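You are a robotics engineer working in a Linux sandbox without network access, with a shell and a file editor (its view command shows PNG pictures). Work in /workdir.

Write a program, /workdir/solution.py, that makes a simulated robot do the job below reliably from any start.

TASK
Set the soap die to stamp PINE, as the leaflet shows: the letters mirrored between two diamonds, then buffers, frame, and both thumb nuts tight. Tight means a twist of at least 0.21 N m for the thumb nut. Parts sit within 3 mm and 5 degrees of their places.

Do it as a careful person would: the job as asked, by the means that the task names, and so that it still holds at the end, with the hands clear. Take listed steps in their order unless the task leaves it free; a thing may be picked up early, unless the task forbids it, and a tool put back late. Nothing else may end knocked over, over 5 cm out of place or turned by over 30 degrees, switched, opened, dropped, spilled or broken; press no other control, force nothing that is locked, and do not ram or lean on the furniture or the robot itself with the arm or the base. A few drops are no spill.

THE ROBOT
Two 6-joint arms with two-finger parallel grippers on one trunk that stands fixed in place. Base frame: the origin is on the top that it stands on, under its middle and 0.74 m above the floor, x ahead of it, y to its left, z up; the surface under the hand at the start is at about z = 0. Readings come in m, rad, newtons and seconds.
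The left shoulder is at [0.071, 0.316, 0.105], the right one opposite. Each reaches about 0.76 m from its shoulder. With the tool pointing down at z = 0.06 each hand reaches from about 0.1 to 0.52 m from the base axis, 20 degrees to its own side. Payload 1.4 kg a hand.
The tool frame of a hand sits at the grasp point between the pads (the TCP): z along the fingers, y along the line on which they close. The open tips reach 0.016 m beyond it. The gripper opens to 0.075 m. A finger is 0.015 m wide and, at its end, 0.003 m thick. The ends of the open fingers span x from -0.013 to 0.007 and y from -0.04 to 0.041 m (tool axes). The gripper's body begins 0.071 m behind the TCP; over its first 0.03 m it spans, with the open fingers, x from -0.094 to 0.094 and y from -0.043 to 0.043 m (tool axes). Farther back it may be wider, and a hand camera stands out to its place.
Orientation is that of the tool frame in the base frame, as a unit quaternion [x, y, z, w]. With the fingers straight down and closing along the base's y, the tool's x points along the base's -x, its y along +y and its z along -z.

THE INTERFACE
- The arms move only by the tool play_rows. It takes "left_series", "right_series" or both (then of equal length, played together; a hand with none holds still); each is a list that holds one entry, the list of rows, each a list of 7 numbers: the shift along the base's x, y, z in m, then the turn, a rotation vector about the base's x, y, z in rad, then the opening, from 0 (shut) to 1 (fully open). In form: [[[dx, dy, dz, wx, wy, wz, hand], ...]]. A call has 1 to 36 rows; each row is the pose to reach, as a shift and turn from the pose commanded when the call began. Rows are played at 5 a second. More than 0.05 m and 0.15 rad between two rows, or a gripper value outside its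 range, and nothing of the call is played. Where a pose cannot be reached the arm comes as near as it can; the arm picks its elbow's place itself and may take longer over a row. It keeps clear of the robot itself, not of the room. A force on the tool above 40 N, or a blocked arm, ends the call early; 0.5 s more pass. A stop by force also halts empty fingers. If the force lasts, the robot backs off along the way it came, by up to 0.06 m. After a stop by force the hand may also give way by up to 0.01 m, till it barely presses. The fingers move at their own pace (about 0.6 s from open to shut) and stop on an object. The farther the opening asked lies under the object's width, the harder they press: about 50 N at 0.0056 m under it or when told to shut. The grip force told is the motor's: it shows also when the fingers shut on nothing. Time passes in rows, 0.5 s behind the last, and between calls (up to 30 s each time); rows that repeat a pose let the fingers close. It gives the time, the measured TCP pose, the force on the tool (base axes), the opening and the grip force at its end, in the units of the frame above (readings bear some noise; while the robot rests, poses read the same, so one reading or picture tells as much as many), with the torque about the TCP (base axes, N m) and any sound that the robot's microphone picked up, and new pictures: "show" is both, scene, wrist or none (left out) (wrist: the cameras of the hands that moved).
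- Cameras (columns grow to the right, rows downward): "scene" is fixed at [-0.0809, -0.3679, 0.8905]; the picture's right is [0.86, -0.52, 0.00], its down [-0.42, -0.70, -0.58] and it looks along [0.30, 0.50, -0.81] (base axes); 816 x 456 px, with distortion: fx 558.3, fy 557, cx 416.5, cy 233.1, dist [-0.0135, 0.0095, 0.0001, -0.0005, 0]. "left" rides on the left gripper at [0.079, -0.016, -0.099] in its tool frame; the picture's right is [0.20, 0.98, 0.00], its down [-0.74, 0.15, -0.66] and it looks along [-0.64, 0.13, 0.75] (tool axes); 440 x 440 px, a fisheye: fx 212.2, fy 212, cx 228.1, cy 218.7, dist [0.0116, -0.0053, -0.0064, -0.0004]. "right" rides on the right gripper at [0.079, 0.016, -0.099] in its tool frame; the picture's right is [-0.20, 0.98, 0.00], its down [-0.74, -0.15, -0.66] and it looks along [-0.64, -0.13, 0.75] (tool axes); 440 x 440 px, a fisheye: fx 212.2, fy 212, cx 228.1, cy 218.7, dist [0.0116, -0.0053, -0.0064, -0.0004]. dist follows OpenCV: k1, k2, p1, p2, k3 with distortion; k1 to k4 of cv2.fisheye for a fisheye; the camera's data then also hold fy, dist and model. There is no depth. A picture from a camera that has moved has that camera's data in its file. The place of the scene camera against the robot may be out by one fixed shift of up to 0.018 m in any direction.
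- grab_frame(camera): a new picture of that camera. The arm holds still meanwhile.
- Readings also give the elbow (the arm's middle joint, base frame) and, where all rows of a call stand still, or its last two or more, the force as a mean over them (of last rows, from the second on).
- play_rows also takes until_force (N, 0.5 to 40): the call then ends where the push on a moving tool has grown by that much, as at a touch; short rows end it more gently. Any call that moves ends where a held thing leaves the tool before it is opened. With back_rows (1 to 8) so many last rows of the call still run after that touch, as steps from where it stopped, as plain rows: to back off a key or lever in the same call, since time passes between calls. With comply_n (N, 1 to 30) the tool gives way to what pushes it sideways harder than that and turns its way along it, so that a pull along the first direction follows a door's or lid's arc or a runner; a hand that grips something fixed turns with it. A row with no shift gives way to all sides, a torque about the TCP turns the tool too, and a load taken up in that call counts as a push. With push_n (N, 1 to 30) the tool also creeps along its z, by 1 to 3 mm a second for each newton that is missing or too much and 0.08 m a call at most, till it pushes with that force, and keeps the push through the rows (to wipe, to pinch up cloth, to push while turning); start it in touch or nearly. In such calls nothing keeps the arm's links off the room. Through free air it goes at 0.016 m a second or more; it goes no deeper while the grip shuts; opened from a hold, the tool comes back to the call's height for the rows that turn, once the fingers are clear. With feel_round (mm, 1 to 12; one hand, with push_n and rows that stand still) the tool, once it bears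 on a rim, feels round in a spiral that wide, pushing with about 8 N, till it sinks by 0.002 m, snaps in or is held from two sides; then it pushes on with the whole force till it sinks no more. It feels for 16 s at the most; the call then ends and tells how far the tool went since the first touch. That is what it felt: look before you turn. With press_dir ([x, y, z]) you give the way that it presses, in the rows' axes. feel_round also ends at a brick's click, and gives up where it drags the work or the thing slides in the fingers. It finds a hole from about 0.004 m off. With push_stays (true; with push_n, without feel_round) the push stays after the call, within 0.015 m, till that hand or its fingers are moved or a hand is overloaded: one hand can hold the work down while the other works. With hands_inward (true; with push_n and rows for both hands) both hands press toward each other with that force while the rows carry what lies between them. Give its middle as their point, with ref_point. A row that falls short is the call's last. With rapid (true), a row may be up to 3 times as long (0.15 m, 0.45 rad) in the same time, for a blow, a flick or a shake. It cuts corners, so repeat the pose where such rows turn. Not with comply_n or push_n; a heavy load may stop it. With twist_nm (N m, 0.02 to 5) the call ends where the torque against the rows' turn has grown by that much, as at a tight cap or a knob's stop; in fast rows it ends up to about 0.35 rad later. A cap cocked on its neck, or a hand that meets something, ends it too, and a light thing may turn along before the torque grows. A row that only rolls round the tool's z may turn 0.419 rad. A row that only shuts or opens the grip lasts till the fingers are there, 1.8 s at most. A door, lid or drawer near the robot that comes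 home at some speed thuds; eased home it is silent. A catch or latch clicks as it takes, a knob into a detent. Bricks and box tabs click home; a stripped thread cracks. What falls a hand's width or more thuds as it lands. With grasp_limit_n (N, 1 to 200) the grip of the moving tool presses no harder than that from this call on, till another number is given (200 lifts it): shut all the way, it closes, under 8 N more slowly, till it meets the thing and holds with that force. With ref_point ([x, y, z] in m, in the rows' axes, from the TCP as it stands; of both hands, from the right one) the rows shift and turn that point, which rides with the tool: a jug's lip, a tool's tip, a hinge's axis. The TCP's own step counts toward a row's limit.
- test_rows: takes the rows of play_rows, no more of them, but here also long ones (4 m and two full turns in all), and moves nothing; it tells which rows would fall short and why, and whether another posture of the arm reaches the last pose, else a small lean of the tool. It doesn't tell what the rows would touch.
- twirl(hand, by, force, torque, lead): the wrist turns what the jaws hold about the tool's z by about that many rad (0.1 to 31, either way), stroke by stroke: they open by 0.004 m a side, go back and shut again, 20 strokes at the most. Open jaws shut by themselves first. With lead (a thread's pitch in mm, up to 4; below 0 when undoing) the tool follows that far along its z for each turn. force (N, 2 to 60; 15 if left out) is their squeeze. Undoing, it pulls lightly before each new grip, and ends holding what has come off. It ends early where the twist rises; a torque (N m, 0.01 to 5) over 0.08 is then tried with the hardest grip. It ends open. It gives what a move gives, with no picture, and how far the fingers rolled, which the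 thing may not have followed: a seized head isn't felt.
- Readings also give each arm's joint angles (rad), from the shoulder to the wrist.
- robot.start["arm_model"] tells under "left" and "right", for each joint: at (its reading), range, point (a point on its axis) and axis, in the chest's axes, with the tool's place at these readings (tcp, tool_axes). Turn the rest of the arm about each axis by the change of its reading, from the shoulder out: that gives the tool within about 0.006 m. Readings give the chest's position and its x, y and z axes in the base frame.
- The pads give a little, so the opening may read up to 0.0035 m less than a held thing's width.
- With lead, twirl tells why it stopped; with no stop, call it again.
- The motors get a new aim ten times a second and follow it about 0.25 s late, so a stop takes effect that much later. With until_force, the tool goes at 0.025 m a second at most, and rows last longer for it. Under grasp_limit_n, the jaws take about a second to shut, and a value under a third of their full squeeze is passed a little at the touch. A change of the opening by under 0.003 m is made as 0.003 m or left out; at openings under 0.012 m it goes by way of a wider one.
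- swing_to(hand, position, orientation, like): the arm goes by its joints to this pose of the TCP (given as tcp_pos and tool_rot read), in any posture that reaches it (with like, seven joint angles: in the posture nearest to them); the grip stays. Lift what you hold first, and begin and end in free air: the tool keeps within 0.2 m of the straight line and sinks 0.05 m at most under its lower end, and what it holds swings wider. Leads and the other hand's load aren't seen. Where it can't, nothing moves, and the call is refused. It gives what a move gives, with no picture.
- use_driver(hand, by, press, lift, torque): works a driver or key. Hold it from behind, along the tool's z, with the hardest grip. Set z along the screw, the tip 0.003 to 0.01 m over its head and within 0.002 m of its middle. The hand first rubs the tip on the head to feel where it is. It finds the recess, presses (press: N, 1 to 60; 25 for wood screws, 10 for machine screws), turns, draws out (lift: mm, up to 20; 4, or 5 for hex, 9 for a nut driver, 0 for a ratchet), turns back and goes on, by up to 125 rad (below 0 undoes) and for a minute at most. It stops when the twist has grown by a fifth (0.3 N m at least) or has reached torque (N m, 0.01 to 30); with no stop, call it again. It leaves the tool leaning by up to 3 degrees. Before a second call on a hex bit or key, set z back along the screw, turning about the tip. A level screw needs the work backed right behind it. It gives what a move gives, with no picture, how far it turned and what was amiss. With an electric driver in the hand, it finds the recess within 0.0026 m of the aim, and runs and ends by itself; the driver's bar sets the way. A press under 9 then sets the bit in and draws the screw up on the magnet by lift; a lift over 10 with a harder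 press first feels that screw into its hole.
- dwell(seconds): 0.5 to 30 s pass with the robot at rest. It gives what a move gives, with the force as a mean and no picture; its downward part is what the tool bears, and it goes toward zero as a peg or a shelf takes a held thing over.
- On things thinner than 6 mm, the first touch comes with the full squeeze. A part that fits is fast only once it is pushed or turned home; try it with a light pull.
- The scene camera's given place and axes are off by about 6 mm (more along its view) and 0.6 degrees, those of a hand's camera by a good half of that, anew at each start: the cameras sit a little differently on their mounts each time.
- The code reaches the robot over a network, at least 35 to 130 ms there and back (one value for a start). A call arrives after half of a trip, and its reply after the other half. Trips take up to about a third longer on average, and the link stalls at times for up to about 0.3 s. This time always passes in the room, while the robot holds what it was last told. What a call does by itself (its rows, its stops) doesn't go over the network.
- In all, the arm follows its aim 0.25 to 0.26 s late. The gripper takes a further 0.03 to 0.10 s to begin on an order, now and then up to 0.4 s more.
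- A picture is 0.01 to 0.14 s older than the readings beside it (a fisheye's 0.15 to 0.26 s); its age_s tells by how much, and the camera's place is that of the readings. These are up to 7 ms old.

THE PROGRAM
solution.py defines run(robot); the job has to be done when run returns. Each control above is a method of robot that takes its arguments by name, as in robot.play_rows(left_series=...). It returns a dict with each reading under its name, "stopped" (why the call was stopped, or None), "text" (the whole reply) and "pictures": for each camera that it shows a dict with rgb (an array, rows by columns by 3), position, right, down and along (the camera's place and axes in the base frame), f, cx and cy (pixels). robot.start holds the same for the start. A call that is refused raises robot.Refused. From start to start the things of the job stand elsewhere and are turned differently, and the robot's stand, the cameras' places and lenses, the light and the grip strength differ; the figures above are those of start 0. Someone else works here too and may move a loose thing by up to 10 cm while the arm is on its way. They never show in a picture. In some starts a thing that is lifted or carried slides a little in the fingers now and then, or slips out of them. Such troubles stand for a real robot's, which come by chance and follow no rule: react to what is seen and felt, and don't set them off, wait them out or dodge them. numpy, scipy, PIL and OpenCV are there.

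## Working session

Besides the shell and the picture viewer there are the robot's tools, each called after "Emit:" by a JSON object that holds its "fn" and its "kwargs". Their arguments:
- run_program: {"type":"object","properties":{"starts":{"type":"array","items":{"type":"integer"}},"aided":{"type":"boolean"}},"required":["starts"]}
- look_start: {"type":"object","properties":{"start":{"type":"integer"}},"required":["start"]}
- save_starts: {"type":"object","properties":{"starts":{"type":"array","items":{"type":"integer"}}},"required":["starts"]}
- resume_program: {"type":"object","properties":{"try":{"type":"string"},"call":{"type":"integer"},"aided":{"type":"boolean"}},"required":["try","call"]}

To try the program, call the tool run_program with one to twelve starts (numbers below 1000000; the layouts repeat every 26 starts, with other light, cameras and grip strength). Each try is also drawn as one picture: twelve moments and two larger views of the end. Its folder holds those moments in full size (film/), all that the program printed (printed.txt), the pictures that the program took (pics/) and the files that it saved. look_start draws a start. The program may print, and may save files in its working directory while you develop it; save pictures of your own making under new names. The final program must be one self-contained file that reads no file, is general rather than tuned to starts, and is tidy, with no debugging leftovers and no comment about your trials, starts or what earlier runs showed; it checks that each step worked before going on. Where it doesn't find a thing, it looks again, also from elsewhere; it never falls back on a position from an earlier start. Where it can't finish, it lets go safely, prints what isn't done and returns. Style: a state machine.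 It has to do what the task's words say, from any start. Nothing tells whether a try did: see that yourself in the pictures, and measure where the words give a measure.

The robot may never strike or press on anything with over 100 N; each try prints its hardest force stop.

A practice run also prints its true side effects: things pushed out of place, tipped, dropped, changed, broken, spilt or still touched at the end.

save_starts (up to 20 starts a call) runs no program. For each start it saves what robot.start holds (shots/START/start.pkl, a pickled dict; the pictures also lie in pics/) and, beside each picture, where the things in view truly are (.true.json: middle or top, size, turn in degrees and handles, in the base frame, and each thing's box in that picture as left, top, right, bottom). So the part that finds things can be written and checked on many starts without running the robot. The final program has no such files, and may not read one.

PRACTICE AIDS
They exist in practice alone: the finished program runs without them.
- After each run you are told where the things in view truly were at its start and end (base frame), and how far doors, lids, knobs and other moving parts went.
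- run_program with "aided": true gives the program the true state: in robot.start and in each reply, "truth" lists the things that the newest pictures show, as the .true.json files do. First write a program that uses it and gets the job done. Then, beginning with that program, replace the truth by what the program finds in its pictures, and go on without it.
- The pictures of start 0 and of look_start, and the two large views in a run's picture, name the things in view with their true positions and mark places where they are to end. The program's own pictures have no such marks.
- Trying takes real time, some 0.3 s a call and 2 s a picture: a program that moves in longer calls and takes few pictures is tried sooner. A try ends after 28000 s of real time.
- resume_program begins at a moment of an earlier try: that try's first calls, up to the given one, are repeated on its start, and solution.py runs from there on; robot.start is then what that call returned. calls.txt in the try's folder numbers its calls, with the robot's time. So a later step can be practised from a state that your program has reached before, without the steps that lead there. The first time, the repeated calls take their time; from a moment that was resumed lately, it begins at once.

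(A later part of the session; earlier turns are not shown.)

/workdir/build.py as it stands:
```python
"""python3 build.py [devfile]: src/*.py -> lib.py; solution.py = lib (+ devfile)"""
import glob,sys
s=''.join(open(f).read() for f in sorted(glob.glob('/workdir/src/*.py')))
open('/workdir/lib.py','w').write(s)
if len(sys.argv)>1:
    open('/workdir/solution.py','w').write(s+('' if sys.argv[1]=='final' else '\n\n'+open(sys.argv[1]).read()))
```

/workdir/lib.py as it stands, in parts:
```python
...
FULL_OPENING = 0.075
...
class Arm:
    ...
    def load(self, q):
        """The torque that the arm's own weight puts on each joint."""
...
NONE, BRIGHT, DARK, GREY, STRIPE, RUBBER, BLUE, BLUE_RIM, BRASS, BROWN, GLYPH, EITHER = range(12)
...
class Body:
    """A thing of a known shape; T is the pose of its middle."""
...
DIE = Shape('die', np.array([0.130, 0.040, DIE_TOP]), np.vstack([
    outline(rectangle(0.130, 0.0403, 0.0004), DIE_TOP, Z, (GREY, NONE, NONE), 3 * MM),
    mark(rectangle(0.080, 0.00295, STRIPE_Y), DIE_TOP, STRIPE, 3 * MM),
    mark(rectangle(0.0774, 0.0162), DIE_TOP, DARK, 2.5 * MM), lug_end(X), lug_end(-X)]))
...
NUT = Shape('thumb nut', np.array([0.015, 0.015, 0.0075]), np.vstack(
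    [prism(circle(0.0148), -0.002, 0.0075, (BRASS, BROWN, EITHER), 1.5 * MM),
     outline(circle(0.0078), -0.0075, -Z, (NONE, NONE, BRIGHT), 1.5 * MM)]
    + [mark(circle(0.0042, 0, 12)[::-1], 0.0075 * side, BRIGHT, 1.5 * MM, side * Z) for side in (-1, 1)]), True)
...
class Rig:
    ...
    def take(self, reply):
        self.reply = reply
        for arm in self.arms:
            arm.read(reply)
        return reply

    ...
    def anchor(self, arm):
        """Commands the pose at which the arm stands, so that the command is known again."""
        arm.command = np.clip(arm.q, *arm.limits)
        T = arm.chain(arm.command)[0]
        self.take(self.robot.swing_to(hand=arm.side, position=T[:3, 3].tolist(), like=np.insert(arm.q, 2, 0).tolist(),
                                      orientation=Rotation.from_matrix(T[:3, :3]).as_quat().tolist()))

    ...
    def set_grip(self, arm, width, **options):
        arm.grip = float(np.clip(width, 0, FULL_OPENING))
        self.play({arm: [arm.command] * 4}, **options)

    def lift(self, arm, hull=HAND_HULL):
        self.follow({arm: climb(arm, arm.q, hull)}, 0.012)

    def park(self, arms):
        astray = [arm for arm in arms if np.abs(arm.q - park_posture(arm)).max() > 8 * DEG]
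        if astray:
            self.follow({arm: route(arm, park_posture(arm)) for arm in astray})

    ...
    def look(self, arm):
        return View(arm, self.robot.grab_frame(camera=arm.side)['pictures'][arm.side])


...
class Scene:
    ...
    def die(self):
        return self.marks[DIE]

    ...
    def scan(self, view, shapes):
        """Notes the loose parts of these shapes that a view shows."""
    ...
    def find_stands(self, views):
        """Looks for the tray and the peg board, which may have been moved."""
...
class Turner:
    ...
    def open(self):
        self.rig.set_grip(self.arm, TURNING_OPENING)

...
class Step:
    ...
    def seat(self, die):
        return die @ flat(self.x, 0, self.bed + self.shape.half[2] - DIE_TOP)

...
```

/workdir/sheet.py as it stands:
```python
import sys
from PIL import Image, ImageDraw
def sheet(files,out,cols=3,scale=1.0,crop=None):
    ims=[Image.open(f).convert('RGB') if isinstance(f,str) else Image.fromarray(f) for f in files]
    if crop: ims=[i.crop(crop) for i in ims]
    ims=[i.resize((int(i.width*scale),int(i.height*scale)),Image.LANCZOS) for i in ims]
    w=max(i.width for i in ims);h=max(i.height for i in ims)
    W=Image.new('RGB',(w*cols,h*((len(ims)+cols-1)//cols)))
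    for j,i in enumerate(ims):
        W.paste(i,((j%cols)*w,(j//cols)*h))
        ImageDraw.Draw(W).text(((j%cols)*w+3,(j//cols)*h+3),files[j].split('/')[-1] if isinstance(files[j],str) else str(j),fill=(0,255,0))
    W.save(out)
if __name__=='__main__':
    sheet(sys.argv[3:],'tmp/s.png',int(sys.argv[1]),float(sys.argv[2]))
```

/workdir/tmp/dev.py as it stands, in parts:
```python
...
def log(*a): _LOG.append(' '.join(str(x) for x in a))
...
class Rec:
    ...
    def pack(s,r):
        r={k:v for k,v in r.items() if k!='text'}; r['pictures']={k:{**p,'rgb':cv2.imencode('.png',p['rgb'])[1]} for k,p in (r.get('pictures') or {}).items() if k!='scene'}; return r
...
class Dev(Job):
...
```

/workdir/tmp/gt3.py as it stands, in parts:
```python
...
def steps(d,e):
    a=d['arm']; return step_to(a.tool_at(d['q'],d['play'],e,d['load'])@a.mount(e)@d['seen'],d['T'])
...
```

```bash
cd /workdir && cat exp/dev.py exp/e24.py rp.py; ls runs/032_start118/pics | grep png | sort -n | tail -150 | head -60 | tr '\n' ' '
```

```text
def F(f): return f"{f.support:.2f}/{f.count}"
def V(v): return str((np.asarray(v)*1e3).round().astype(int).tolist()).replace(' ','')
def S(step): return ' '.join('%.1f'%x for x in np.asarray(step)*[1e3,1e3,1e3,1/DEG,1/DEG,1/DEG])
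def print(*a): log('  !!',*a); builtins.print(*a)
_FITS=[]; _TW=[]; _fit=fit; _nudge=Turner.nudge; _hang=Carried.hangs_lower
def fit(shape,guess,*a,**k):
    f=_fit(shape,guess,*a,**k); _FITS.append((f,step_to(guess,f.T))); del _FITS[:-20]; return f
def nudge(s,angle,press=0.0):
    t=_nudge(s,angle,press); _TW.append(round(t,2)); return t
def hang(s,d): log('   felt %.1f'%(d*1e3)); _hang(s,d)
Turner.nudge=nudge; Carried.hangs_lower=hang
def LF(): return F(_FITS[-1][0])+' off '+S(_FITS[-1][1]) if _FITS else ''
def rel_truth(s,c):
    t=truth_of(s.rec,key_of(c.shape),c.body.place)
    return 'tz %.0f tilt %s'%(t[0][0][2]-c.body.place[2]*1e3,t[0][2]) if t else ''
class Dev(Job):
    def after(s,name,nxt=None):
        m=s.move; x=''
        if nxt in('recover','report') and name not in('finish',): name+=' FAILED'; x=LF()
        if name in('choose','locate','carry','insert','press_home','accept','survey','learn_arms','feel_height'): return
        if name=='run_down':
            x=f'max {max(_TW,default=0):.2f} {_TW[-4:]}'; _TW.clear()
            if nxt=='run_down': return
        if name.startswith('examine') and 'FAILED' not in name: return
        if name=='search': x=[V(b.place) for b in s.candidates()]
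        if name=='plan' and nxt=='reach': x=f"{s.part.shape.name} w{m.width*1e3:.0f} {m.arm.side} {'final' if m.final else 'RELAY'} cost {m.cost:.1f} lean {np.arctan2(-m.hold[0,2],-m.hold[2,2])/DEG:.0f} x {m.hold[0,3]*1e3:.0f} {V(m.start[:3,3])}->{V(m.goal[:3,3])} tilt {lean(m.start)/DEG:.0f}->{lean(m.goal)/DEG:.0f} j6 {m.arm.solve(m.start@m.hold)[0][5]/DEG:.0f} {m.arm.solve(m.goal@m.hold)[0][5]/DEG:.0f}"
        if name=='reach': x=f"{S(step_to(s.part.T@m.hold,m.arm.tool))} {F(_FITS[-1][0])} moved {S(step_to(m.start,s.part.T))}"
        if name=='grasp': x=f"held {S(step_to(inv(m.hold),s.carried.T))} {F(_FITS[-1][0])} open {m.arm.opening} F {s.rig.reply[m.arm.side+'_grasp_force']}"
        if name=='aim': x=f"miss {S(step_to(s.target,m.arm.tool))}"
        if name=='lay_down': x=f"{truth_of(s.rec,key_of(s.step.shape),s.clue[:3,3])}"
        if name in('check','check_nut'): x=f"{LF()} {truth_of(s.rec,key_of(s.step.shape),s.step.seat(s.scene.die.T)[:3,3])}"
        if name=='reach_nut': x=f"{s.turner.arm.side} {s.turner.first/DEG:.0f}..{s.turner.last/DEG:.0f} r {s.turner.arm.radius(s.step.body.place):.3f}"
        if name=='tighten': x=f"turns {s.turns:.1f} {_TW}".replace('0.','.'); _TW.clear()
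        if name=='take_stock': x=' '.join(b.shape.name[:3]+V(b.place) for b in [s.scene.die]+s.scene.loose)
        log(s.rec.n,'%.0fs'%s.rig.reply['time_s'],s.step.name[:9],name,x)
    def judge(s,shape,f):
        log(s.rec.n,'%.0fs'%s.rig.reply['time_s'],s.step.name[:9],'examine',shape.name,f"{V(f.T[:3,3])} lean {lean(f.T)/DEG:.0f} {F(f)} {truth_of(s.rec,key_of(s.step.shape),f.T[:3,3])}" if f else f'NONE at {V(s.part.place)}')
        return Job.judge(s,shape,f)
    def dab(s,aim,above):
        o=Job.dab(s,aim,above); log('   dab',S(step_to(s.target,s.move.arm.tool)),'rim',round(s.step.rim*1e3),'Fz',s.rig.reply[s.move.arm.side+'_ft_force'][2]); return o
    def sight_carried(s):
        c=s.carried; g=c.gripped; v=Job.sight_carried(s); ref=inv(s.move.hold); a=_FITS[-7][0]; b=max((f for f,_ in _FITS[-6:]),key=lambda f:f.support)
        log('     held',s.rec.n,S(step_to(ref,c.T)),F(a),'| slid',S(step_to(ref,inv(v.tool)@b.T)),F(b),'ADOPTED' if c.gripped is not g else '',rel_truth(s,c))
        return v
class Exp(Dev): pass
def run(robot): drive(Exp,robot)
class Exp(Dev):
    """no blocks, no tightening; frame falls over the die, nuts fall several times"""
    def take_stock(s):
        nxt=Dev.take_stock(s); sc=s.scene; s.rng=np.random.default_rng(int(abs(sc.marks[TRAY].place[0])*1e6)+1)
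        for st in s.steps[:6]: st.body=Body(st.shape,flat(z=-1))
        s.to_tighten=[]; s.drops={8:1,9:2,10:3}
        return nxt
    def carry(s):
        k=s.steps.index(s.step)
        if s.drops.get(k) and s.move.final:
            s.drops[k]-=1; arm=s.carried.arm; c=s.carried; s.sight_carried(); s.step.tries=0; s.step.relays=0
            above=shifted(s.move.goal,s.step.rim*Z+np.r_[s.rng.normal(0,.004 if k==8 else .012,2),0])@inv(c.T)
            path=route(arm,climb(arm,arm.solve(above)[0],c.hull)[-1],c.hull); s.rig.follow({arm:path})
            s.rig.set_grip(arm,FULL_OPENING); s.rig.robot.dwell(seconds=1); log('DROP',s.step.name,V(c.body.place))
        return Dev.carry(s)
"""Run(name): replay of a dev run. .view(call), .truth(call,key,near), .job(call); draw(view,bodies)"""
import pickle,glob,re,cv2,numpy as np,lib
from lib import *
np.set_printoptions(linewidth=200,suppress=True,precision=1)
SH={s.name:s for s in [LEAFLET,DIE,TRAY,BOARD,PEG,STUD,FRAME,BUFFER,NUT,*BLOCKS.values()]}
def S(step): return ' '.join('%.1f'%x for x in np.asarray(step)*[1e3,1e3,1e3,1/DEG,1/DEG,1/DEG])
def F(f): return f"{f.support:.2f}/{f.count}"
class U(pickle.Unpickler):
    def persistent_load(s,k): return SH[k[1]] if k[0]=='shape' else None if k[0]=='rec' else getattr(lib,k[1],lib.Job)
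class Run:
    def __init__(s,name):
        s.dir=glob.glob('/workdir/runs/'+name)[0]; s.L=pickle.load(open(s.dir+'/log.pkl','rb')); s.base=s.L[0][1].get('base',0)
        s.snaps=sorted(int(re.findall(r'state_(\d+)',f)[0]) for f in glob.glob(s.dir+'/state_*.pkl')); s.j=s.job(0); s.arms={a.side:a for a in s.j.rig.arms}
    def job(s,call):
        n=max([k for k in s.snaps if k<=call] or s.snaps[:1]); return U(open(f'{s.dir}/state_{n}.pkl','rb')).load()[0]
    def pics(s,tags=None): return [i+s.base for i,e in enumerate(s.L) if e[0]=='grab_frame' and (not tags or e[3]['tag'] in tags)]
    def tag(s,call): return s.L[call-s.base][3]['tag']
    def view(s,call):
        i=call-s.base
        while s.L[i][0]!='grab_frame': i-=1
        e=s.L[i]; side=e[1]['camera']; arm=s.arms[side]; k=i
        while side+'_joint angles' not in s.L[k][2]: k-=1
        arm.read(s.L[k][2]); arm.command=e[3][side]; p=dict(e[2]['pictures'][side]); p['rgb']=cv2.imdecode(p['rgb'],1)
        v=View(arm,p); v.call=i+s.base; v.T=e[2].get('truth') or []; return v
def truth(v,key,near):
    T=[t for t in v.T if key in t['name']]
    return min(T,key=lambda t:np.linalg.norm(np.array(t['centre'])-near)) if T else None
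def key_of(shape): return {'frame':'die frame','buffer':'buffer','thumb nut':'nut','diamond':'diamond'}.get(shape.name,'letter '+shape.name.lower())
def draw(v,bodies=(),at=None,half=45,k=6,text='',blockers=(),gain=1):
    c=np.round(v.project(at if at is not None else bodies[0].place)).astype(int); im=cv2.copyMakeBorder(v.raw[...,::-1],half,half,half,half,0)
    c=c.clip(0,439); im=cv2.resize(np.clip(im[c[1]:c[1]+2*half,c[0]:c[0]+2*half]*float(gain),0,255).astype(np.uint8),None,fx=k,fy=k,interpolation=cv2.INTER_CUBIC)
    for b,col in zip(bodies,[(0,255,0),(255,0,255),(255,255,0)]*9):
        m=match_edges(v,b.shape.edges,b.T,2,blockers)
        if m is not None:
            for p in (v.project(apply(b.T,m[0]))-c+half+.5)*k: cv2.circle(im,(int(p[0]),int(p[1])),1,col,-1)
    cv2.putText(im,f'{v.call} {text}',(4,14),0,.5,(255,255,255),1); return im
def show(ims,cols):
    ims=list(ims)+[0*ims[0]]*(-len(ims)%cols); cv2.imwrite('/workdir/tmp/s.png',np.vstack([np.hstack(ims[i:i+cols]) for i in range(0,len(ims),cols)]))
def upgraded(name):
    """Run whose calibration is solved anew with the present error model"""
    r=Run(name)
    for a in r.j.rig.arms:
        if len(a.errors)!=len(ERROR_MEAN): a.home,a.home_load=a.chain(HOME)[0][:3,3],a.load(HOME); a.errors=ERROR_MEAN.copy()
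    r.j.scene.calibrate(8); return r
745_right.png 748_right.png 751_right.png 754_right.png 757_right.png 761_left.png 764_left.png 767_left.png 770_left.png 773_left.png 776_left.png 780_right.png 783_right.png 786_right.png 789_right.png 793_right.png 796_right.png 799_right.png 802_right.png 805_right.png 808_right.png 811_right.png 814_right.png 817_right.png 820_right.png 823_right.png 826_right.png 829_right.png 832_right.png 835_right.png 839_right.png 842_right.png 845_right.png 848_right.png 851_right.png 854_right.png 857_right.png 860_right.png 863_right.png 866_right.png 869_right.png 872_right.png 875_right.png 878_right.png 881_right.png 884_right.png 888_right.png 891_right.png 894_right.png 897_right.png 900_right.png 903_right.png 906_right.png 909_right.png 912_right.png 915_right.png 918_right.png 921_right.png 924_right.png 927_right.png 
```

```bash
cd /workdir && ls runs/032_start118/pics | grep png | sort -n | awk -F_ '$1>560 && $1<760' | tr '\n' ' '; cat mk.sh; ls exp; sed -n 1,200p exp/head.py 2>/dev/null | head -120
```

```text
566_right.png 580_right.png 588_right.png 592_right.png 595_right.png 601_right.png 604_right.png 606_right.png 608_right.png 610_right.png 612_right.png 618_right.png 630_right.png 641_right.png 649_right.png 652_right.png 655_right.png 659_right.png 662_right.png 667_right.png 674_right.png 677_right.png 680_right.png 683_right.png 686_right.png 689_right.png 692_right.png 695_right.png 698_right.png 702_right.png 705_right.png 708_right.png 711_right.png 714_right.png 717_right.png 720_right.png 723_right.png 726_right.png 729_right.png 732_right.png 735_right.png 738_right.png 742_right.png 745_right.png 748_right.png 751_right.png 754_right.png 757_right.png #!/bin/bash
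cd /workdir; cat exp/common.py "$@" > tmp/dev.py; python3 build.py tmp/dev.py; python3 -m py_compile solution.py
common.py
dev.py
e1.py
e2.py
e20.py
e21.py
e22.py
e23.py
e24.py
e3.py
e4.py
e5.py
e6.py
e7.py
e8.py
e9.py
```

```bash
cd /workdir && cat exp/common.py; P=runs/032_start118/pics; python3 sheet.py 4 1.0 $(for n in 649 652 655 659 662 667 674 677 680 683 686 689; do echo $P/${n}_right.png; done)
```

```text
import pickle, traceback, builtins, time
np.set_printoptions(linewidth=220, suppress=True, precision=1)
_LOG=[]
def log(*a): _LOG.append(' '.join(str(x) for x in a))
def S(step): return (np.asarray(step)*[1e3,1e3,1e3,1/DEG,1/DEG,1/DEG]).round(1)
class Rec:
    """wraps the robot, logs every call"""
    def __init__(s, robot):
        s.robot=robot; s.Refused=robot.Refused; s.start=robot.start; s.log=[('start',{},s.pack(robot.start),None)]; s.rig=None; s.tag=None; s.truth=None; s.pics=0
    def pack(s,r):
        r={k:v for k,v in r.items() if k!='text'}; r['pictures']={k:{**p,'rgb':cv2.imencode('.png',p['rgb'])[1]} for k,p in (r.get('pictures') or {}).items() if k!='scene'}; return r
    def __getattr__(s,name):
        def f(**k):
            r=getattr(s.robot,name)(**k); s.truth=r.get('truth') or s.truth; s.pics+=name=='grab_frame'
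            s.log.append((name,{a:b for a,b in k.items() if 'series' not in a},s.pack(r),{'tag':s.tag,**({a.side:a.command.copy() for a in s.rig.arms} if s.rig else {})})); return r
        return f
    def save(s): pickle.dump(s.log,open('log.pkl','wb')); open('log.txt','w').write('\n'.join(_LOG)+'\n')
def truth_of(rec,key,near=None):
    T=[t for t in rec.truth or [] if key in t['name']]
    if near is not None and T: T=[min(T,key=lambda t:np.linalg.norm(np.array(t['centre'])-near))]
    return [((np.array(t['centre'])*1e3).astype(int).tolist(),t['yaw'],t['tilt']) for t in T]
def key_of(shape): return {'frame':'die frame','buffer':'buffer','thumb nut':'nut','diamond':'diamond'}.get(shape.name,'letter '+shape.name.lower())
RESUME=None; SNAP=('choose',)
SHAPES={s.name:s for s in [LEAFLET,DIE,TRAY,BOARD,PEG,STUD,FRAME,BUFFER,NUT,*BLOCKS.values()]}
class Pk(pickle.Pickler):
    def persistent_id(s,o):
        if isinstance(o,Shape): return ('shape',o.name)
        if isinstance(o,Rec): return ('rec',0)
        if isinstance(o,type) and globals().get(o.__name__) is o and o.__module__==Rec.__module__: return ('class',o.__name__)
def thaw(path,rec,scope):
    class U(pickle.Unpickler):
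        def persistent_load(s,k): return SHAPES[k[1]] if k[0]=='shape' else rec if k[0]=='rec' else scope[k[1]]
    return U(open(path,'rb')).load()
def freeze(job,name,n):
    for v in job.scene.views: v.forget_pixels()
    Pk(open(f'state_{n}.pkl','wb')).dump((job,name,n))
def drive(cls,robot):
    rec=Rec(robot); t0=time.time(); rec.base=0
    if RESUME: job,name,rec.base=thaw(RESUME,rec,globals()); state=getattr(job,name)
    else: job=cls(rec); state=job.survey
    rec.rig=job.rig; job.rec=rec; rec.log[0][1]['base']=rec.base
    try:
        while state:
            rec.tag=state.__name__; nxt=job.advance(state) if hasattr(job,'advance') else state(); job.after(state.__name__,nxt and nxt.__name__); state=nxt
            if state and state.__name__ in SNAP: freeze(job,state.__name__,rec.n)
    except Exception:
        log(traceback.format_exc()[-900:]); builtins.print('CRASH')
    finally:
        log('real %.0f s, cpu %.0f s'%(time.time()-t0,time.process_time()),'pics',rec.pics); rec.save()
Rec.n=property(lambda s:len(s.log)-1+s.base)
```

View /workdir/tmp/s.png

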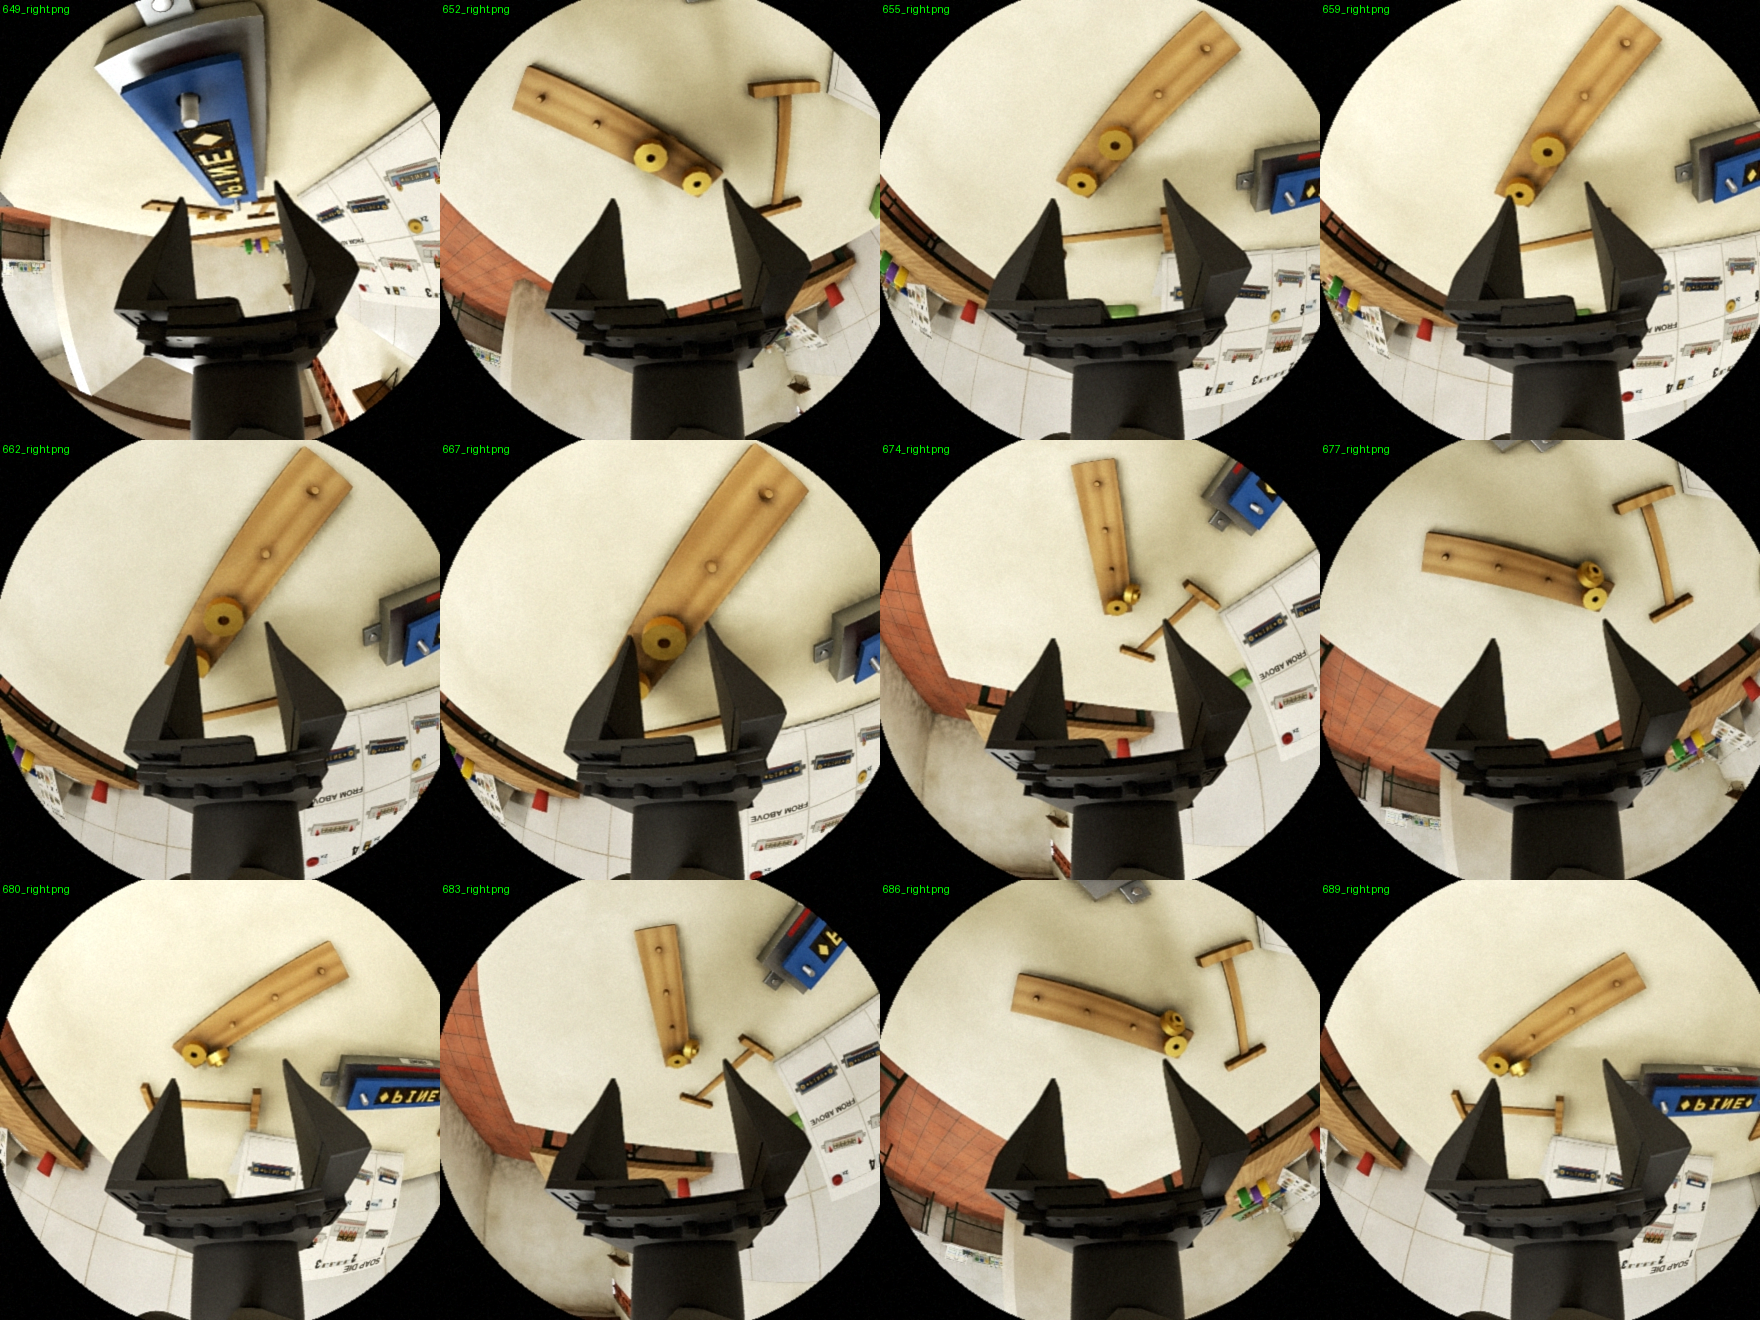

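```bash
cd /workdir && cat src/20_arm.py; grep -n "swing_to" runs/032_start118/calls.txt runs/032_start122/calls.txt; ls shots | tr '\n' ' '
```

```text
# ---------------------------------------------------------------- the arms

SIDES = ('left', 'right')
JOINTS = [0, 1, 3, 4, 5, 6]
FULL_OPENING = 0.075
FRICTION_LAG = np.array([0.25, 0.7, 0.6, 0.45, 0.35, 0.3]) * DEG
JOINT_MARGIN = np.array([5, 5, 3, 2, 5, 3]) * DEG
LEAST_ELBOW_BEND, EASY_ELBOW_BEND = 28 * DEG, 39 * DEG

# How an arm truly stands against its readings: the usual size and the spread of each error.
OFFSET, SAG, PLAY, STAND, MOUNT = (slice(first, first + 6) for first in range(0, 30, 6))
ERROR_UNITS = np.r_[[DEG] * 18, ([MM] * 3 + [DEG] * 3) * 2]
ERROR_MEAN = ERROR_UNITS * np.ravel([(0, 0.4, 0.8, 0.5, 0, 0),
                                     (0, 0.06, -0.13, 0.76, 0.85, 0),
                                     (0.06, 0.01, 0, 0.01, 0.04, 0.03),
                                     (0, 0, 0, -0.05, -1.3, 0),
                                     (0, 0, 0, 0, 0, 0)])
ERROR_SPREAD = ERROR_UNITS * np.ravel([(0.6, 0.8, 0.6, 2.7, 2, 3.5),
                                       (0.01, 0.035, 0.08, 0.22, 0.6, 0.01),
                                       (0.05, 0.02, 0.02, 0.02, 0.04, 0.04),
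                                       (0.6, 0.6, 0.6, 0.2, 0.35, 0.01),
                                       (3, 3, 6, 0.4, 0.4, 0.4)])
HOME = np.array([0, 25, 75, 81, 90, 0]) * DEG


def camera_pose(picture):
    axes = np.array([picture['right'], picture['down'], picture['along']]).T
    return pose(Rotation.from_matrix(axes).as_matrix(), picture['position'])


class Arm:
    """The kinematics of one arm, its learnt errors, and what it was last told and read."""

    def __init__(self, start, side):
        model, chest = start['arm_model'][side], np.array(start['chest position'])
        self.side = side
        self.zero = np.array(model['at'])[JOINTS]
        self.limits = (np.array(model['range'])[JOINTS] + [0.3 * DEG, -0.3 * DEG]).T
        self.points = np.array(model['point'])[JOINTS] + chest
        self.axes = unit(np.array(model['axis'])[JOINTS])
        self.skews = np.array([np.cross(np.eye(3), axis) for axis in self.axes])
        self.tool0 = pose(Rotation.from_matrix(np.array(model['tool_axes']).T).as_matrix(), model['tcp'] + chest)
        self.foot = self.points[0]
        self.home, self.home_load = self.chain(HOME)[0][:3, 3], self.load(HOME)
        self.errors = ERROR_MEAN.copy()
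        self.read(start)
        self.command, self.grip = self.q.copy(), FULL_OPENING
        self.given_mount = inv(self.chain(self.q)[0]) @ camera_pose(start['pictures'][side])
        self.white, self.barred, self.droop = None, [], np.zeros(6)

    def chain(self, q):
        """The tool's pose as read, and each joint's axis and point, for one or many postures."""
        turn = (q - self.zero)[..., None, None]
        R = np.eye(3) + np.sin(turn) * self.skews + (1 - np.cos(turn)) * (self.skews @ self.skews)
        links = pose(R, self.points - (R @ self.points[..., None])[..., 0])
        for i in range(1, 6):
            links[..., i, :, :] = links[..., i - 1, :, :] @ links[..., i, :, :]
        axes = (links[..., :3, :3] @ self.axes[..., None])[..., 0]
        points = (links[..., :3, :3] @ self.points[..., None])[..., 0] + links[..., :3, 3]
        return links[..., 5, :, :] @ self.tool0, axes, points

    def jacobian(self, q):
        T, axes, points = self.chain(q)
        return T, np.swapaxes(np.concatenate([np.cross(axes, T[..., None, :3, 3] - points), axes], -1), -1, -2)

    def load(self, q):
        """The torque that the arm's own weight puts on each joint."""
        T, axes, p = self.chain(q)
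        p = np.moveaxis(p, -2, 0)
        masses = ((1.4, (p[1] + p[2]) / 2, 1), (1.0, (p[2] + p[3]) / 2, 2), (0.45, p[4], 3),
                  (0.75, 0.6 * p[5] + 0.4 * T[..., :3, 3], 5))
        moments = sum(np.cross(centre - p, -9.81 * mass * Z).T * (np.arange(6) <= last)
                      for mass, centre, last in masses)
        return (np.moveaxis(moments.T, 0, -2) * axes).sum(-1)

    def stand(self, errors):
        """How the whole arm is displaced: such that the TCP of its home posture is nearly where it reads."""
        R, bent = rot(errors[STAND][3:]), self.chain(HOME + errors[OFFSET] + errors[SAG] * self.home_load)[0]
        return pose(R, self.home + errors[STAND][:3] - R @ bent[:3, 3])

    def tool_at(self, q, play=0.0, errors=None, load=None):
        """Where the tool truly is when the joints read q."""
        e = self.errors if errors is None else errors
        load = self.load(q) if load is None else load
        return self.stand(e) @ self.chain(q + e[OFFSET] + e[SAG] * load + e[PLAY] * play)[0]

    def mount(self, errors=None):
        return self.given_mount @ moved(np.eye(4), (self.errors if errors is None else errors)[MOUNT])

    @property
    def play(self):
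        return np.tanh((self.q - self.command) / 0.004)

    @property
    def tool(self):
        return self.tool_at(self.q, self.play)

    def solve(self, T, elbow_bend=LEAST_ELBOW_BEND):
        """The joint readings that put the tool at T (one pose or many), and whether it is in reach."""
        goal = inv(self.stand(self.errors)) @ T
        q = np.zeros(T.shape[:-2] + (6,)) + [0, 0.3, 1.5, 1.2, np.pi / 2, 0]
        azimuth = self.azimuth(goal[..., :3, 3])
        q[..., 0] = azimuth * self.axes[0, 2]
        q[..., 5] = wrap(np.arctan2(-goal[..., 0, 1], goal[..., 1, 1]) - azimuth)
        for _ in range(25):
            now, J = self.jacobian(q)
            miss = step_to(now, goal)
            Jt = np.swapaxes(J, -1, -2)
            change = np.linalg.solve(Jt @ J + 2e-5 * np.eye(6), Jt @ miss[..., None])[..., 0]
            q = q + change / np.maximum(1, np.abs(change).max(-1, keepdims=True) / 0.4)
            if np.abs(miss).max() < 1e-5:
                break
        q[..., 5] = wrap(q[..., 5])
        true = q
        for _ in range(3):
            q = true - self.errors[OFFSET] - self.errors[SAG] * self.load(q)
        inside = (q > self.limits[0] + JOINT_MARGIN) & (q < self.limits[1] - JOINT_MARGIN)
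        return q, inside.all(-1) & (q[..., 2] > elbow_bend) & (np.abs(miss).max(-1) < 3e-4)

    def learn_droop(self, q):
        """Takes in how far the joints came to rest from a posture that they were sent to through free air."""
        miss = np.clip(self.q - q, -FRICTION_LAG, FRICTION_LAG)
        self.droop = np.clip(self.droop + 0.3 * miss, -FRICTION_LAG, FRICTION_LAG)

    def azimuth(self, place):
        return np.arctan2(place[..., 1] - self.foot[1], place[..., 0] - self.foot[0])

    def radius(self, place):
        return np.hypot(place[..., 1] - self.foot[1], place[..., 0] - self.foot[0])

    def read(self, reply):
        """Takes the joint angles from a reply and sharpens them with the finer reading of the TCP."""
        q = np.array(reply[f'{self.side}_joint angles'])[JOINTS]
        T, J = self.jacobian(q)
        told = pose(Rotation.from_quat(reply[f'{self.side}_tool_rot']).as_matrix(), reply[f'{self.side}_tcp_pos'])
        self.q = q + J.T @ np.linalg.solve(J @ J.T + np.diag([0.002] * 3 + [0.5] * 3), step_to(T, told))
        self.opening = reply[f'{self.side}_opening']

    def read_picture(self, picture):
        """Takes the joint angles from the camera's place that comes with a picture."""
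        for _ in range(3):
            T, J = self.jacobian(self.q)
            self.q = self.q + np.linalg.solve(J, step_to(T, camera_pose(picture) @ inv(self.given_mount)))


def hand_down(place, yaw):
    """The tool pointing down at a place, closing across the direction yaw."""
    return pose(rot(Z * yaw) @ np.diag([-1.0, 1, -1]), place)
runs/032_start118/calls.txt:116:116 210.0 s swing_to
runs/032_start118/calls.txt:615:615 993.5 s swing_to
runs/032_start122/calls.txt:472:472 727.4 s swing_to
runs/032_start122/calls.txt:1027:1027 1467.8 s swing_to
runs/032_start122/calls.txt:1255:1255 1806.7 s swing_to
0 1 10 11 12 13 14 15 16 17 18 19 2 20 21 22 23 24 25 3 4 5 6 7 8 9 
```

Emit:
{"fn": "save_starts", "kwargs": {"starts": [118,122]}}

```text
shots/118: start.pkl, pics/000_scene.true.json, pics/000_right.true.json, pics/000_left.true.json
shots/122: start.pkl, pics/000_scene.true.json, pics/000_right.true.json, pics/000_left.true.json
```

```bash
cd /workdir && cat > exp/e25.py <<'EOF'
_START,_DONE=__START__,__DONE__
LANDMARKS=(LANDMARKS[0],LANDMARKS[2])
_DIE_EDGES=DIE.edges; DIE.edges=DIE.edges[DIE.edges[:,12]!=DARK]
class Exp(Dev):
    """goes on from a moment of a final run: surveys anew and takes the first steps as done"""
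    def __init__(s,rec):
        now=rec.start; rec.start=pickle.load(open(f'/workdir/shots/{_START}/start.pkl','rb')); rec.log[0]=('start',{},rec.pack(rec.start),None)
        Dev.__init__(s,rec); s.rig.take(now)
        for arm in s.rig.arms: s.rig.anchor(arm); s.rig.set_grip(arm,FULL_OPENING); s.rig.lift(arm)
        s.rig.park(s.rig.arms); s.scene.views=[s.rig.look(arm) for arm in s.rig.arms]
    def take_stock(s):
        sc=s.scene; DIE.edges=_DIE_EDGES
        for st in s.steps[:_DONE]: st.body=Body(st.shape,st.seat(sc.die.T)); sc.seated.append(st.body)
        s.step=s.steps[_DONE]; s.to_tighten=[]
        sc.find_stands(sc.views)
        for view in sc.views: sc.scan(view,(NUT,))
        s.ready=True; s.step.tries=6
        return s.choose
EOF
sed 's/__START__/122/;s/__DONE__/10/' exp/e25.py > tmp/e25.py && ./mk.sh exp/dev.py tmp/e25.py
```

```text
(no output)
```

Emit:
{"fn": "resume_program", "kwargs": {"try": "032_start122", "call": 472, "aided": true}}

```text
start 122: the program ran to its end; ended at 1263 s after 358 calls; force stops 0; side effects: none; picture: runs/034_start122/film.png
truly, at the start (base frame, m): letter n type block middle [0.321, 0.22, 0.019], turned -85.0 degrees; diamond type block middle [0.323, 0.164, 0.019], turned -90.0 degrees; letter p type block middle [0.324, 0.108, 0.019], turned 90.0 degrees; letter e type block middle [0.385, 0.166, 0.019], turned -92.0 degrees; letter i type block middle [0.386, 0.11, 0.019], turned -87.0 degrees; diamond type block middle [0.448, 0.111, 0.019], turned -84.0 degrees; die frame middle [0.307, -0.511, 0.017], turned -81.0 degrees; rubber buffer middle [0.162, -0.376, 0.014], turned -10.0 degrees; rubber buffer middle [0.167, -0.457, 0.014], turned -75.0 degrees; thumb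 nut middle [0.181, -0.511, 0.016], turned -75.0 degrees; thumb nut middle [0.208, -0.595, 0.012], turned 90.0 degrees; letter l type block middle [0.383, 0.221, 0.019], turned -86.0 degrees; letter t type block middle [0.445, 0.223, 0.019], turned 93.0 degrees; letter h type block middle [0.446, 0.167, 0.019], turned -91.0 degrees; type tray middle [0.385, 0.166, 0.006], turned -88.0 degrees; frame rest middle [0.307, -0.511, 0.007], turned -81.0 degrees
truly, at the end (base frame, m): letter n type block middle [0.32, -0.137, 0.026], turned -90.0 degrees; diamond type block middle [0.32, -0.215, 0.026], turned -90.0 degrees; letter p type block middle [0.32, -0.189, 0.026], turned -90.0 degrees; letter e type block middle [0.32, -0.111, 0.026], turned -90.0 degrees; letter i type block middle [0.32, -0.163, 0.026], turned -90.0 degrees; diamond type block middle [0.32, -0.085, 0.026], turned -90.0 degrees; die frame middle [0.321, -0.151, 0.035], turned -90.0 degrees; thumb nut middle [0.32, -0.05, 0.052], turned -142.0 degrees; thumb nut middle [0.32, -0.25, 0.046], turned 11.0 degrees; peg board middle [0.174, -0.483, 0.008], turned -75.0 degrees; frame rest middle [0.307, -0.511, 0.007], turned -81.0 degrees; letter l type block middle [0.383, 0.221, 0.019], turned -86.0 degrees; letter t type block middle [0.445, 0.223, 0.019], turned 93.0 degrees; type tray middle [0.385, 0.166, 0.006], turned -88.0 degrees; letter h type block middle [0.446, 0.167, 0.019], turned -91.0 degrees; tall cup middle [0.67, 0.4, 0.048], turned -90.0 degrees
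right thumb nut: the part is not where it was
right thumb nut: the part does not go in
right thumb nut: the part is not on its seat
Not done: tightening the left thumb nut, tightening the right thumb nut.
```

```bash
cd /workdir && ls runs | tail -3 && cut -c1-210 runs/034_start122/log.txt
```

```text
032_start126
032_start127
034_start122
66 835s P in pock tie_arms 
66 835s right thu take_stock die[322,-150,10] thu[248,-563,14] thu[476,157,16] thu[347,-5,13] thu[246,-544,14] thu[469,211,16] thu[249,-515,14] thu[346,-29,13] thu[395,245,13] thu[456,248,15]
72 854s right thu examine thumb nut [320,-50,54] lean 4 0.69/138 []
78 864s right thu examine thumb nut [320,-50,54] lean 3 0.68/140 []
85 879s right thu examine thumb nut [250,-569,8] lean 178 0.90/208 []
91 888s right thu examine thumb nut [250,-566,8] lean 35 0.63/80 []
93 888s right thu plan thumb nut w30 right final cost 3.9 lean -0 x 0 [250,-566,8]->[322,-250,45] tilt 35->0 j6 -53 1
  !! right thumb nut: the part is not where it was
95 898s right thu reach FAILED 0.50/103 off 2.7 -2.2 -3.2 -0.4 -9.0 14.2
95 898s right thu recover 
102 912s right thu examine thumb nut NONE at [476,157,16]
108 921s right thu examine thumb nut NONE at [469,211,16]
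114 931s right thu examine thumb nut NONE at [395,245,13]
120 941s right thu examine thumb nut NONE at [456,248,15]
124 949s right thu search ['[250,-567,11]']
130 956s right thu examine thumb nut [250,-569,3] lean 1 0.82/182 []
132 956s right thu plan thumb nut w30 right final cost 0.6 lean -0 x 0 [250,-569,3]->[322,-250,45] tilt 1->0 j6 82 -37
137 967s right thu reach 0.4 0.8 -0.6 0.1 -0.0 0.1 0.71/90 moved 0.3 -0.8 -0.2 -0.0 -0.0 -1.0
140 971s right thu grasp held -0.8 0.0 -0.7 0.0 -0.2 0.0 0.64/90 open 0.0286 F 56.9
     held 141 -0.9 0.1 -0.6 -0.1 0.5 0.0 0.77/54 | slid -1.6 -0.0 0.5 -0.0 1.2 0.0 0.81/55  tz 5 tilt 179
     held 144 -0.8 0.1 -0.6 -0.0 0.5 -0.0 0.65/54 | slid -1.4 0.0 0.5 -0.0 1.3 -0.0 0.69/55  tz 5 tilt 179
     held 146 -0.8 0.1 -0.6 -0.0 0.5 -0.0 0.71/54 | slid -1.4 0.1 0.5 -0.0 1.5 0.0 0.74/55  tz 5 tilt 179
146 982s right thu aim miss -0.1 -1.2 18.9 0.1 0.1 0.1
   dab -5.4 4.0 9.3 0.1 -0.0 -0.1 rim 14 Fz 1.0
   felt -4.2
     held 150 1.6 0.7 -4.8 -0.1 0.9 -0.0 0.48/52 | slid 0.2 0.6 -1.6 -0.1 3.2 0.0 0.64/53  tz 1 tilt 179
   dab -0.7 0.5 12.9 0.2 -0.1 -0.1 rim 14 Fz 3.1
   dab 0.4 -0.1 13.3 0.2 -0.3 0.3 rim 14 Fz 3.1
     held 160 1.6 0.7 -4.8 -0.1 1.0 -0.0 0.51/52 | slid 0.1 0.7 -1.7 -0.1 2.7 -0.0 0.70/54  tz 1 tilt 179
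   dab 0.0 -2.0 13.0 0.1 -0.2 -0.1 rim 14 Fz 4.6
   dab -0.5 0.4 13.1 -0.2 -0.1 -0.0 rim 14 Fz 3.0
     held 171 1.6 0.8 -4.8 -0.0 1.0 -0.0 0.48/52 | slid 0.3 0.7 -2.0 -0.1 3.1 -0.0 0.65/54  tz 1 tilt 179
   dab 2.3 0.1 13.3 0.1 -0.4 0.1 rim 14 Fz 4.3
   dab -0.2 -1.0 13.0 0.1 -0.3 -0.0 rim 14 Fz 3.1
     held 180 1.6 0.9 -4.7 -0.0 1.0 -0.0 0.48/52 | slid 0.5 0.7 -2.2 -0.1 3.4 -0.0 0.66/54  tz 1 tilt 180
   dab 0.4 1.3 13.1 0.0 -0.3 -0.1 rim 14 Fz 2.8
   dab -2.2 0.6 12.9 0.0 -0.3 0.0 rim 14 Fz 3.1
     held 187 1.5 0.7 -4.8 -0.1 1.1 -0.0 0.50/52 | slid 0.0 0.6 -1.6 -0.1 3.3 -0.0 0.69/54  tz 1 tilt 180
   dab 0.2 -0.7 13.0 -0.0 -0.2 0.2 rim 14 Fz 2.7
   dab 0.4 1.3 13.0 0.1 -0.2 -0.2 rim 14 Fz 2.1
     held 196 1.7 0.8 -4.7 0.0 1.1 -0.0 0.45/51 | slid 0.0 0.7 -1.7 -0.1 3.0 -0.0 0.65/53  tz 0 tilt 179
   dab -2.0 -0.6 13.1 0.2 -0.2 0.0 rim 14 Fz 3.3
   dab 2.0 0.1 12.6 0.1 -0.4 0.1 rim 14 Fz 2.5
     held 208 1.5 0.8 -4.8 0.0 1.0 0.0 0.43/51 | slid 0.4 0.6 -2.2 -0.1 3.9 0.0 0.66/52  tz 1 tilt 180
  !! right thumb nut: the part does not go in
208 1077s right thu insert FAILED 0.99/130 off -1.9 0.9 -0.0 0.0 0.0 0.0
210 1079s right thu recover 
     held 211 -0.3 -0.0 -0.1 -0.1 -0.2 0.0 0.49/51 | slid -1.7 -0.2 3.3 -0.1 2.3 -0.0 0.66/53  tz 1 tilt 180
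     held 213 -0.1 0.1 -0.1 -0.0 -0.2 -0.0 0.55/51 | slid -1.6 -0.1 3.4 -0.1 2.0 -0.0 0.59/54  tz -0 tilt 179
217 1092s right thu lay_down [([200, 44, 8], -28.0, 180)]
219 1092s right thu plan thumb nut w30 right final cost 0.0 lean -0 x 0 [201,41,8]->[322,-250,45] tilt 0->0 j6 -0 -37
225 1099s right thu reach 0.7 -0.2 -0.9 -0.1 0.2 -0.2 0.46/90 moved -1.3 1.1 -0.2 0.0 -0.0 -1.2
228 1104s right thu grasp held 0.7 0.0 -0.7 0.0 -0.2 0.0 0.50/90 open 0.0283 F 57.2
     held 229 0.3 0.4 -0.7 0.2 -0.3 -0.0 0.53/54 | slid -2.0 0.1 3.9 0.1 0.9 -0.0 0.55/55  tz 0 tilt 180
     held 231 0.6 0.4 -0.6 0.1 -0.0 0.0 0.52/54 | slid -2.2 0.1 4.6 0.0 1.3 0.0 0.72/55  tz 1 tilt 180
     held 233 0.6 0.4 -0.6 0.1 -0.1 0.0 0.52/54 | slid -1.7 0.2 4.0 0.0 1.6 -0.0 0.71/55  tz 0 tilt 180
233 1109s right thu aim miss -1.2 -1.0 19.5 -0.2 0.2 0.0
   dab -5.6 3.6 12.9 -0.1 -0.1 -0.1 rim 14 Fz 2.3
   felt -0.6
     held 237 0.9 0.6 -1.2 0.1 0.0 0.0 0.54/53 | slid -1.5 0.5 3.4 0.0 1.4 0.0 0.75/54  tz -0 tilt 180
   dab 0.2 0.1 13.8 0.1 -0.4 0.1 rim 14 Fz 3.4
   dab 0.0 0.7 13.4 0.1 -0.4 0.1 rim 14 Fz 4.3
     held 247 0.8 0.6 -1.2 0.1 0.0 0.0 0.52/52 | slid -1.1 0.4 2.9 0.1 2.4 0.0 0.71/55  tz 0 tilt 180
   dab -0.5 -1.1 13.6 0.1 -0.1 -0.1 rim 14 Fz 2.8
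   dab -1.8 -0.3 13.7 0.0 -0.0 0.1 rim 14 Fz 4.2
     held 256 0.9 0.5 -1.2 0.1 0.4 0.0 0.55/53 | slid -1.1 0.5 2.8 0.1 2.3 0.0 0.71/54  tz 1 tilt 180
   dab 1.4 -0.0 13.3 0.0 -0.2 0.1 rim 14 Fz 3.9
   dab 0.3 0.8 13.5 -0.0 -0.2 -0.1 rim 14 Fz 3.0
     held 267 0.8 0.5 -1.3 0.1 0.3 0.0 0.48/54 | slid -1.6 0.4 3.4 0.1 2.5 0.0 0.67/54  tz 0 tilt 180
   dab 0.9 -1.1 13.4 0.2 -0.3 0.1 rim 14 Fz 5.5
   dab -0.3 0.5 13.4 0.2 -0.4 -0.1 rim 14 Fz 3.2
     held 277 0.9 0.5 -1.2 0.1 0.4 0.0 0.51/53 | slid -1.2 0.5 2.8 0.1 2.6 0.0 0.73/54  tz 0 tilt 180
   dab -1.4 -2.2 7.7 -0.2 0.3 0.0 rim 14 Fz -0.3
299 1195s right thu start_thread 
  !! right thumb nut: the part is not on its seat
306 1203s right thu check FAILED 0.91/60 off -0.1 -0.7 -10.0 -0.4 0.2 0.0
306 1203s right thu recover 
312 1212s right thu examine thumb nut [319,-251,44] lean 20 0.56/158 [([320, -250, 46], 164.0, 180)]
314 1212s right thu plan thumb nut w30 right final cost 2.4 lean -0 x 0 [319,-251,44]->[322,-250,45] tilt 20->0 j6 -29 1
319 1219s right thu reach -0.1 0.1 0.2 -0.1 0.2 0.0 0.61/83 moved -0.4 -0.3 -1.7 1.8 -2.5 0.2
322 1222s right thu grasp held -0.1 0.0 0.9 0.0 -2.1 0.0 0.63/80 open 0.0281 F 56.9
     held 323 -2.6 -0.1 3.7 0.0 -19.7 0.0 0.58/55 | slid -2.6 -0.1 3.7 0.0 -19.7 0.0 0.68/60 ADOPTED tz 7 tilt 179
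     held 325 -2.7 -0.1 3.7 0.0 -20.0 -0.0 0.65/60 | slid -3.0 -0.2 4.0 0.1 -21.3 0.0 0.68/58  tz 7 tilt 176
     held 327 -2.9 -0.1 3.7 0.1 -20.1 0.0 0.63/60 | slid -3.3 -0.2 4.0 0.1 -24.3 -0.0 0.69/56  tz 7 tilt 176
327 1227s right thu aim miss 0.3 0.1 18.5 -0.1 -0.1 0.0
   dab -1.9 6.4 7.9 -0.0 0.0 -0.0 rim 14 Fz -0.8
   felt -5.6
     held 333 -0.1 0.5 -1.2 0.1 -20.3 0.0 0.53/59 | slid -2.4 0.2 2.8 0.0 -23.7 -0.0 0.68/58  tz 2 tilt 176
   dab -0.6 1.0 7.3 0.1 -0.1 -0.0 rim 14 Fz 0.5
356 1259s right thu start_thread 
357 1259s right thu check 0.84/76 off 0.2 0.3 -7.4 0.3 -0.2 0.2 [([320, -250, 46], 11.0, 180)]
358 1263s right thu finish 
  !! Not done: tightening the left thumb nut, tightening the right thumb nut.
358 1263s right thu report 
real 616 s, cpu 39 s pics 85
```

```bash
cd /workdir && sed 's/__START__/118/;s/__DONE__/9/' exp/e25.py > tmp/e25.py && ./mk.sh exp/dev.py tmp/e25.py && ls runs/*/log.pkl | wc -l && ls runs/*/log.pkl | cut -d/ -f2 | tr '\n' ' '
```

```text
119
004_start0 005_start1 005_start14 006_start0 006_start14 006_start16 006_start24 006_start7 006_start9 009_start0 010_start1 010_start10 010_start14 010_start18 010_start19 010_start23 010_start4 010_start8 011_start0 012_start0 013_start3 014_start3 015_start3 016_start3 017_start3 018_start3 019_start3 020_start0 020_start3 020_start5 020_start7 021_start0 021_start1 021_start13 021_start14 021_start18 021_start19 021_start2 021_start23 021_start4 021_start5 021_start7 021_start8 023_start0 023_start1 023_start13 023_start14 023_start18 023_start19 023_start2 023_start23 023_start4 023_start5 023_start7 023_start8 024_start0 024_start1 024_start10 024_start11 024_start12 024_start15 024_start19 024_start23 024_start3 024_start6 024_start7 024_start9 025_start1 025_start13 025_start14 025_start16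 025_start17 025_start20 025_start21 025_start22 025_start24 025_start25 025_start4 025_start5 026_start27 026_start30 026_start35 026_start44 026_start50 027_start52 027_start55 027_start57 027_start65 027_start66 027_start74 027_start76 027_start77 028_start52 028_start55 028_start57 028_start65 028_start66 028_start74 028_start76 028_start77 029_start30 029_start35 029_start44 029_start52 029_start55 029_start57 029_start66 029_start74 029_start76 029_start77 031_start52 031_start55 031_start57 031_start65 031_start66 031_start74 031_start76 031_start77 034_start122 
```

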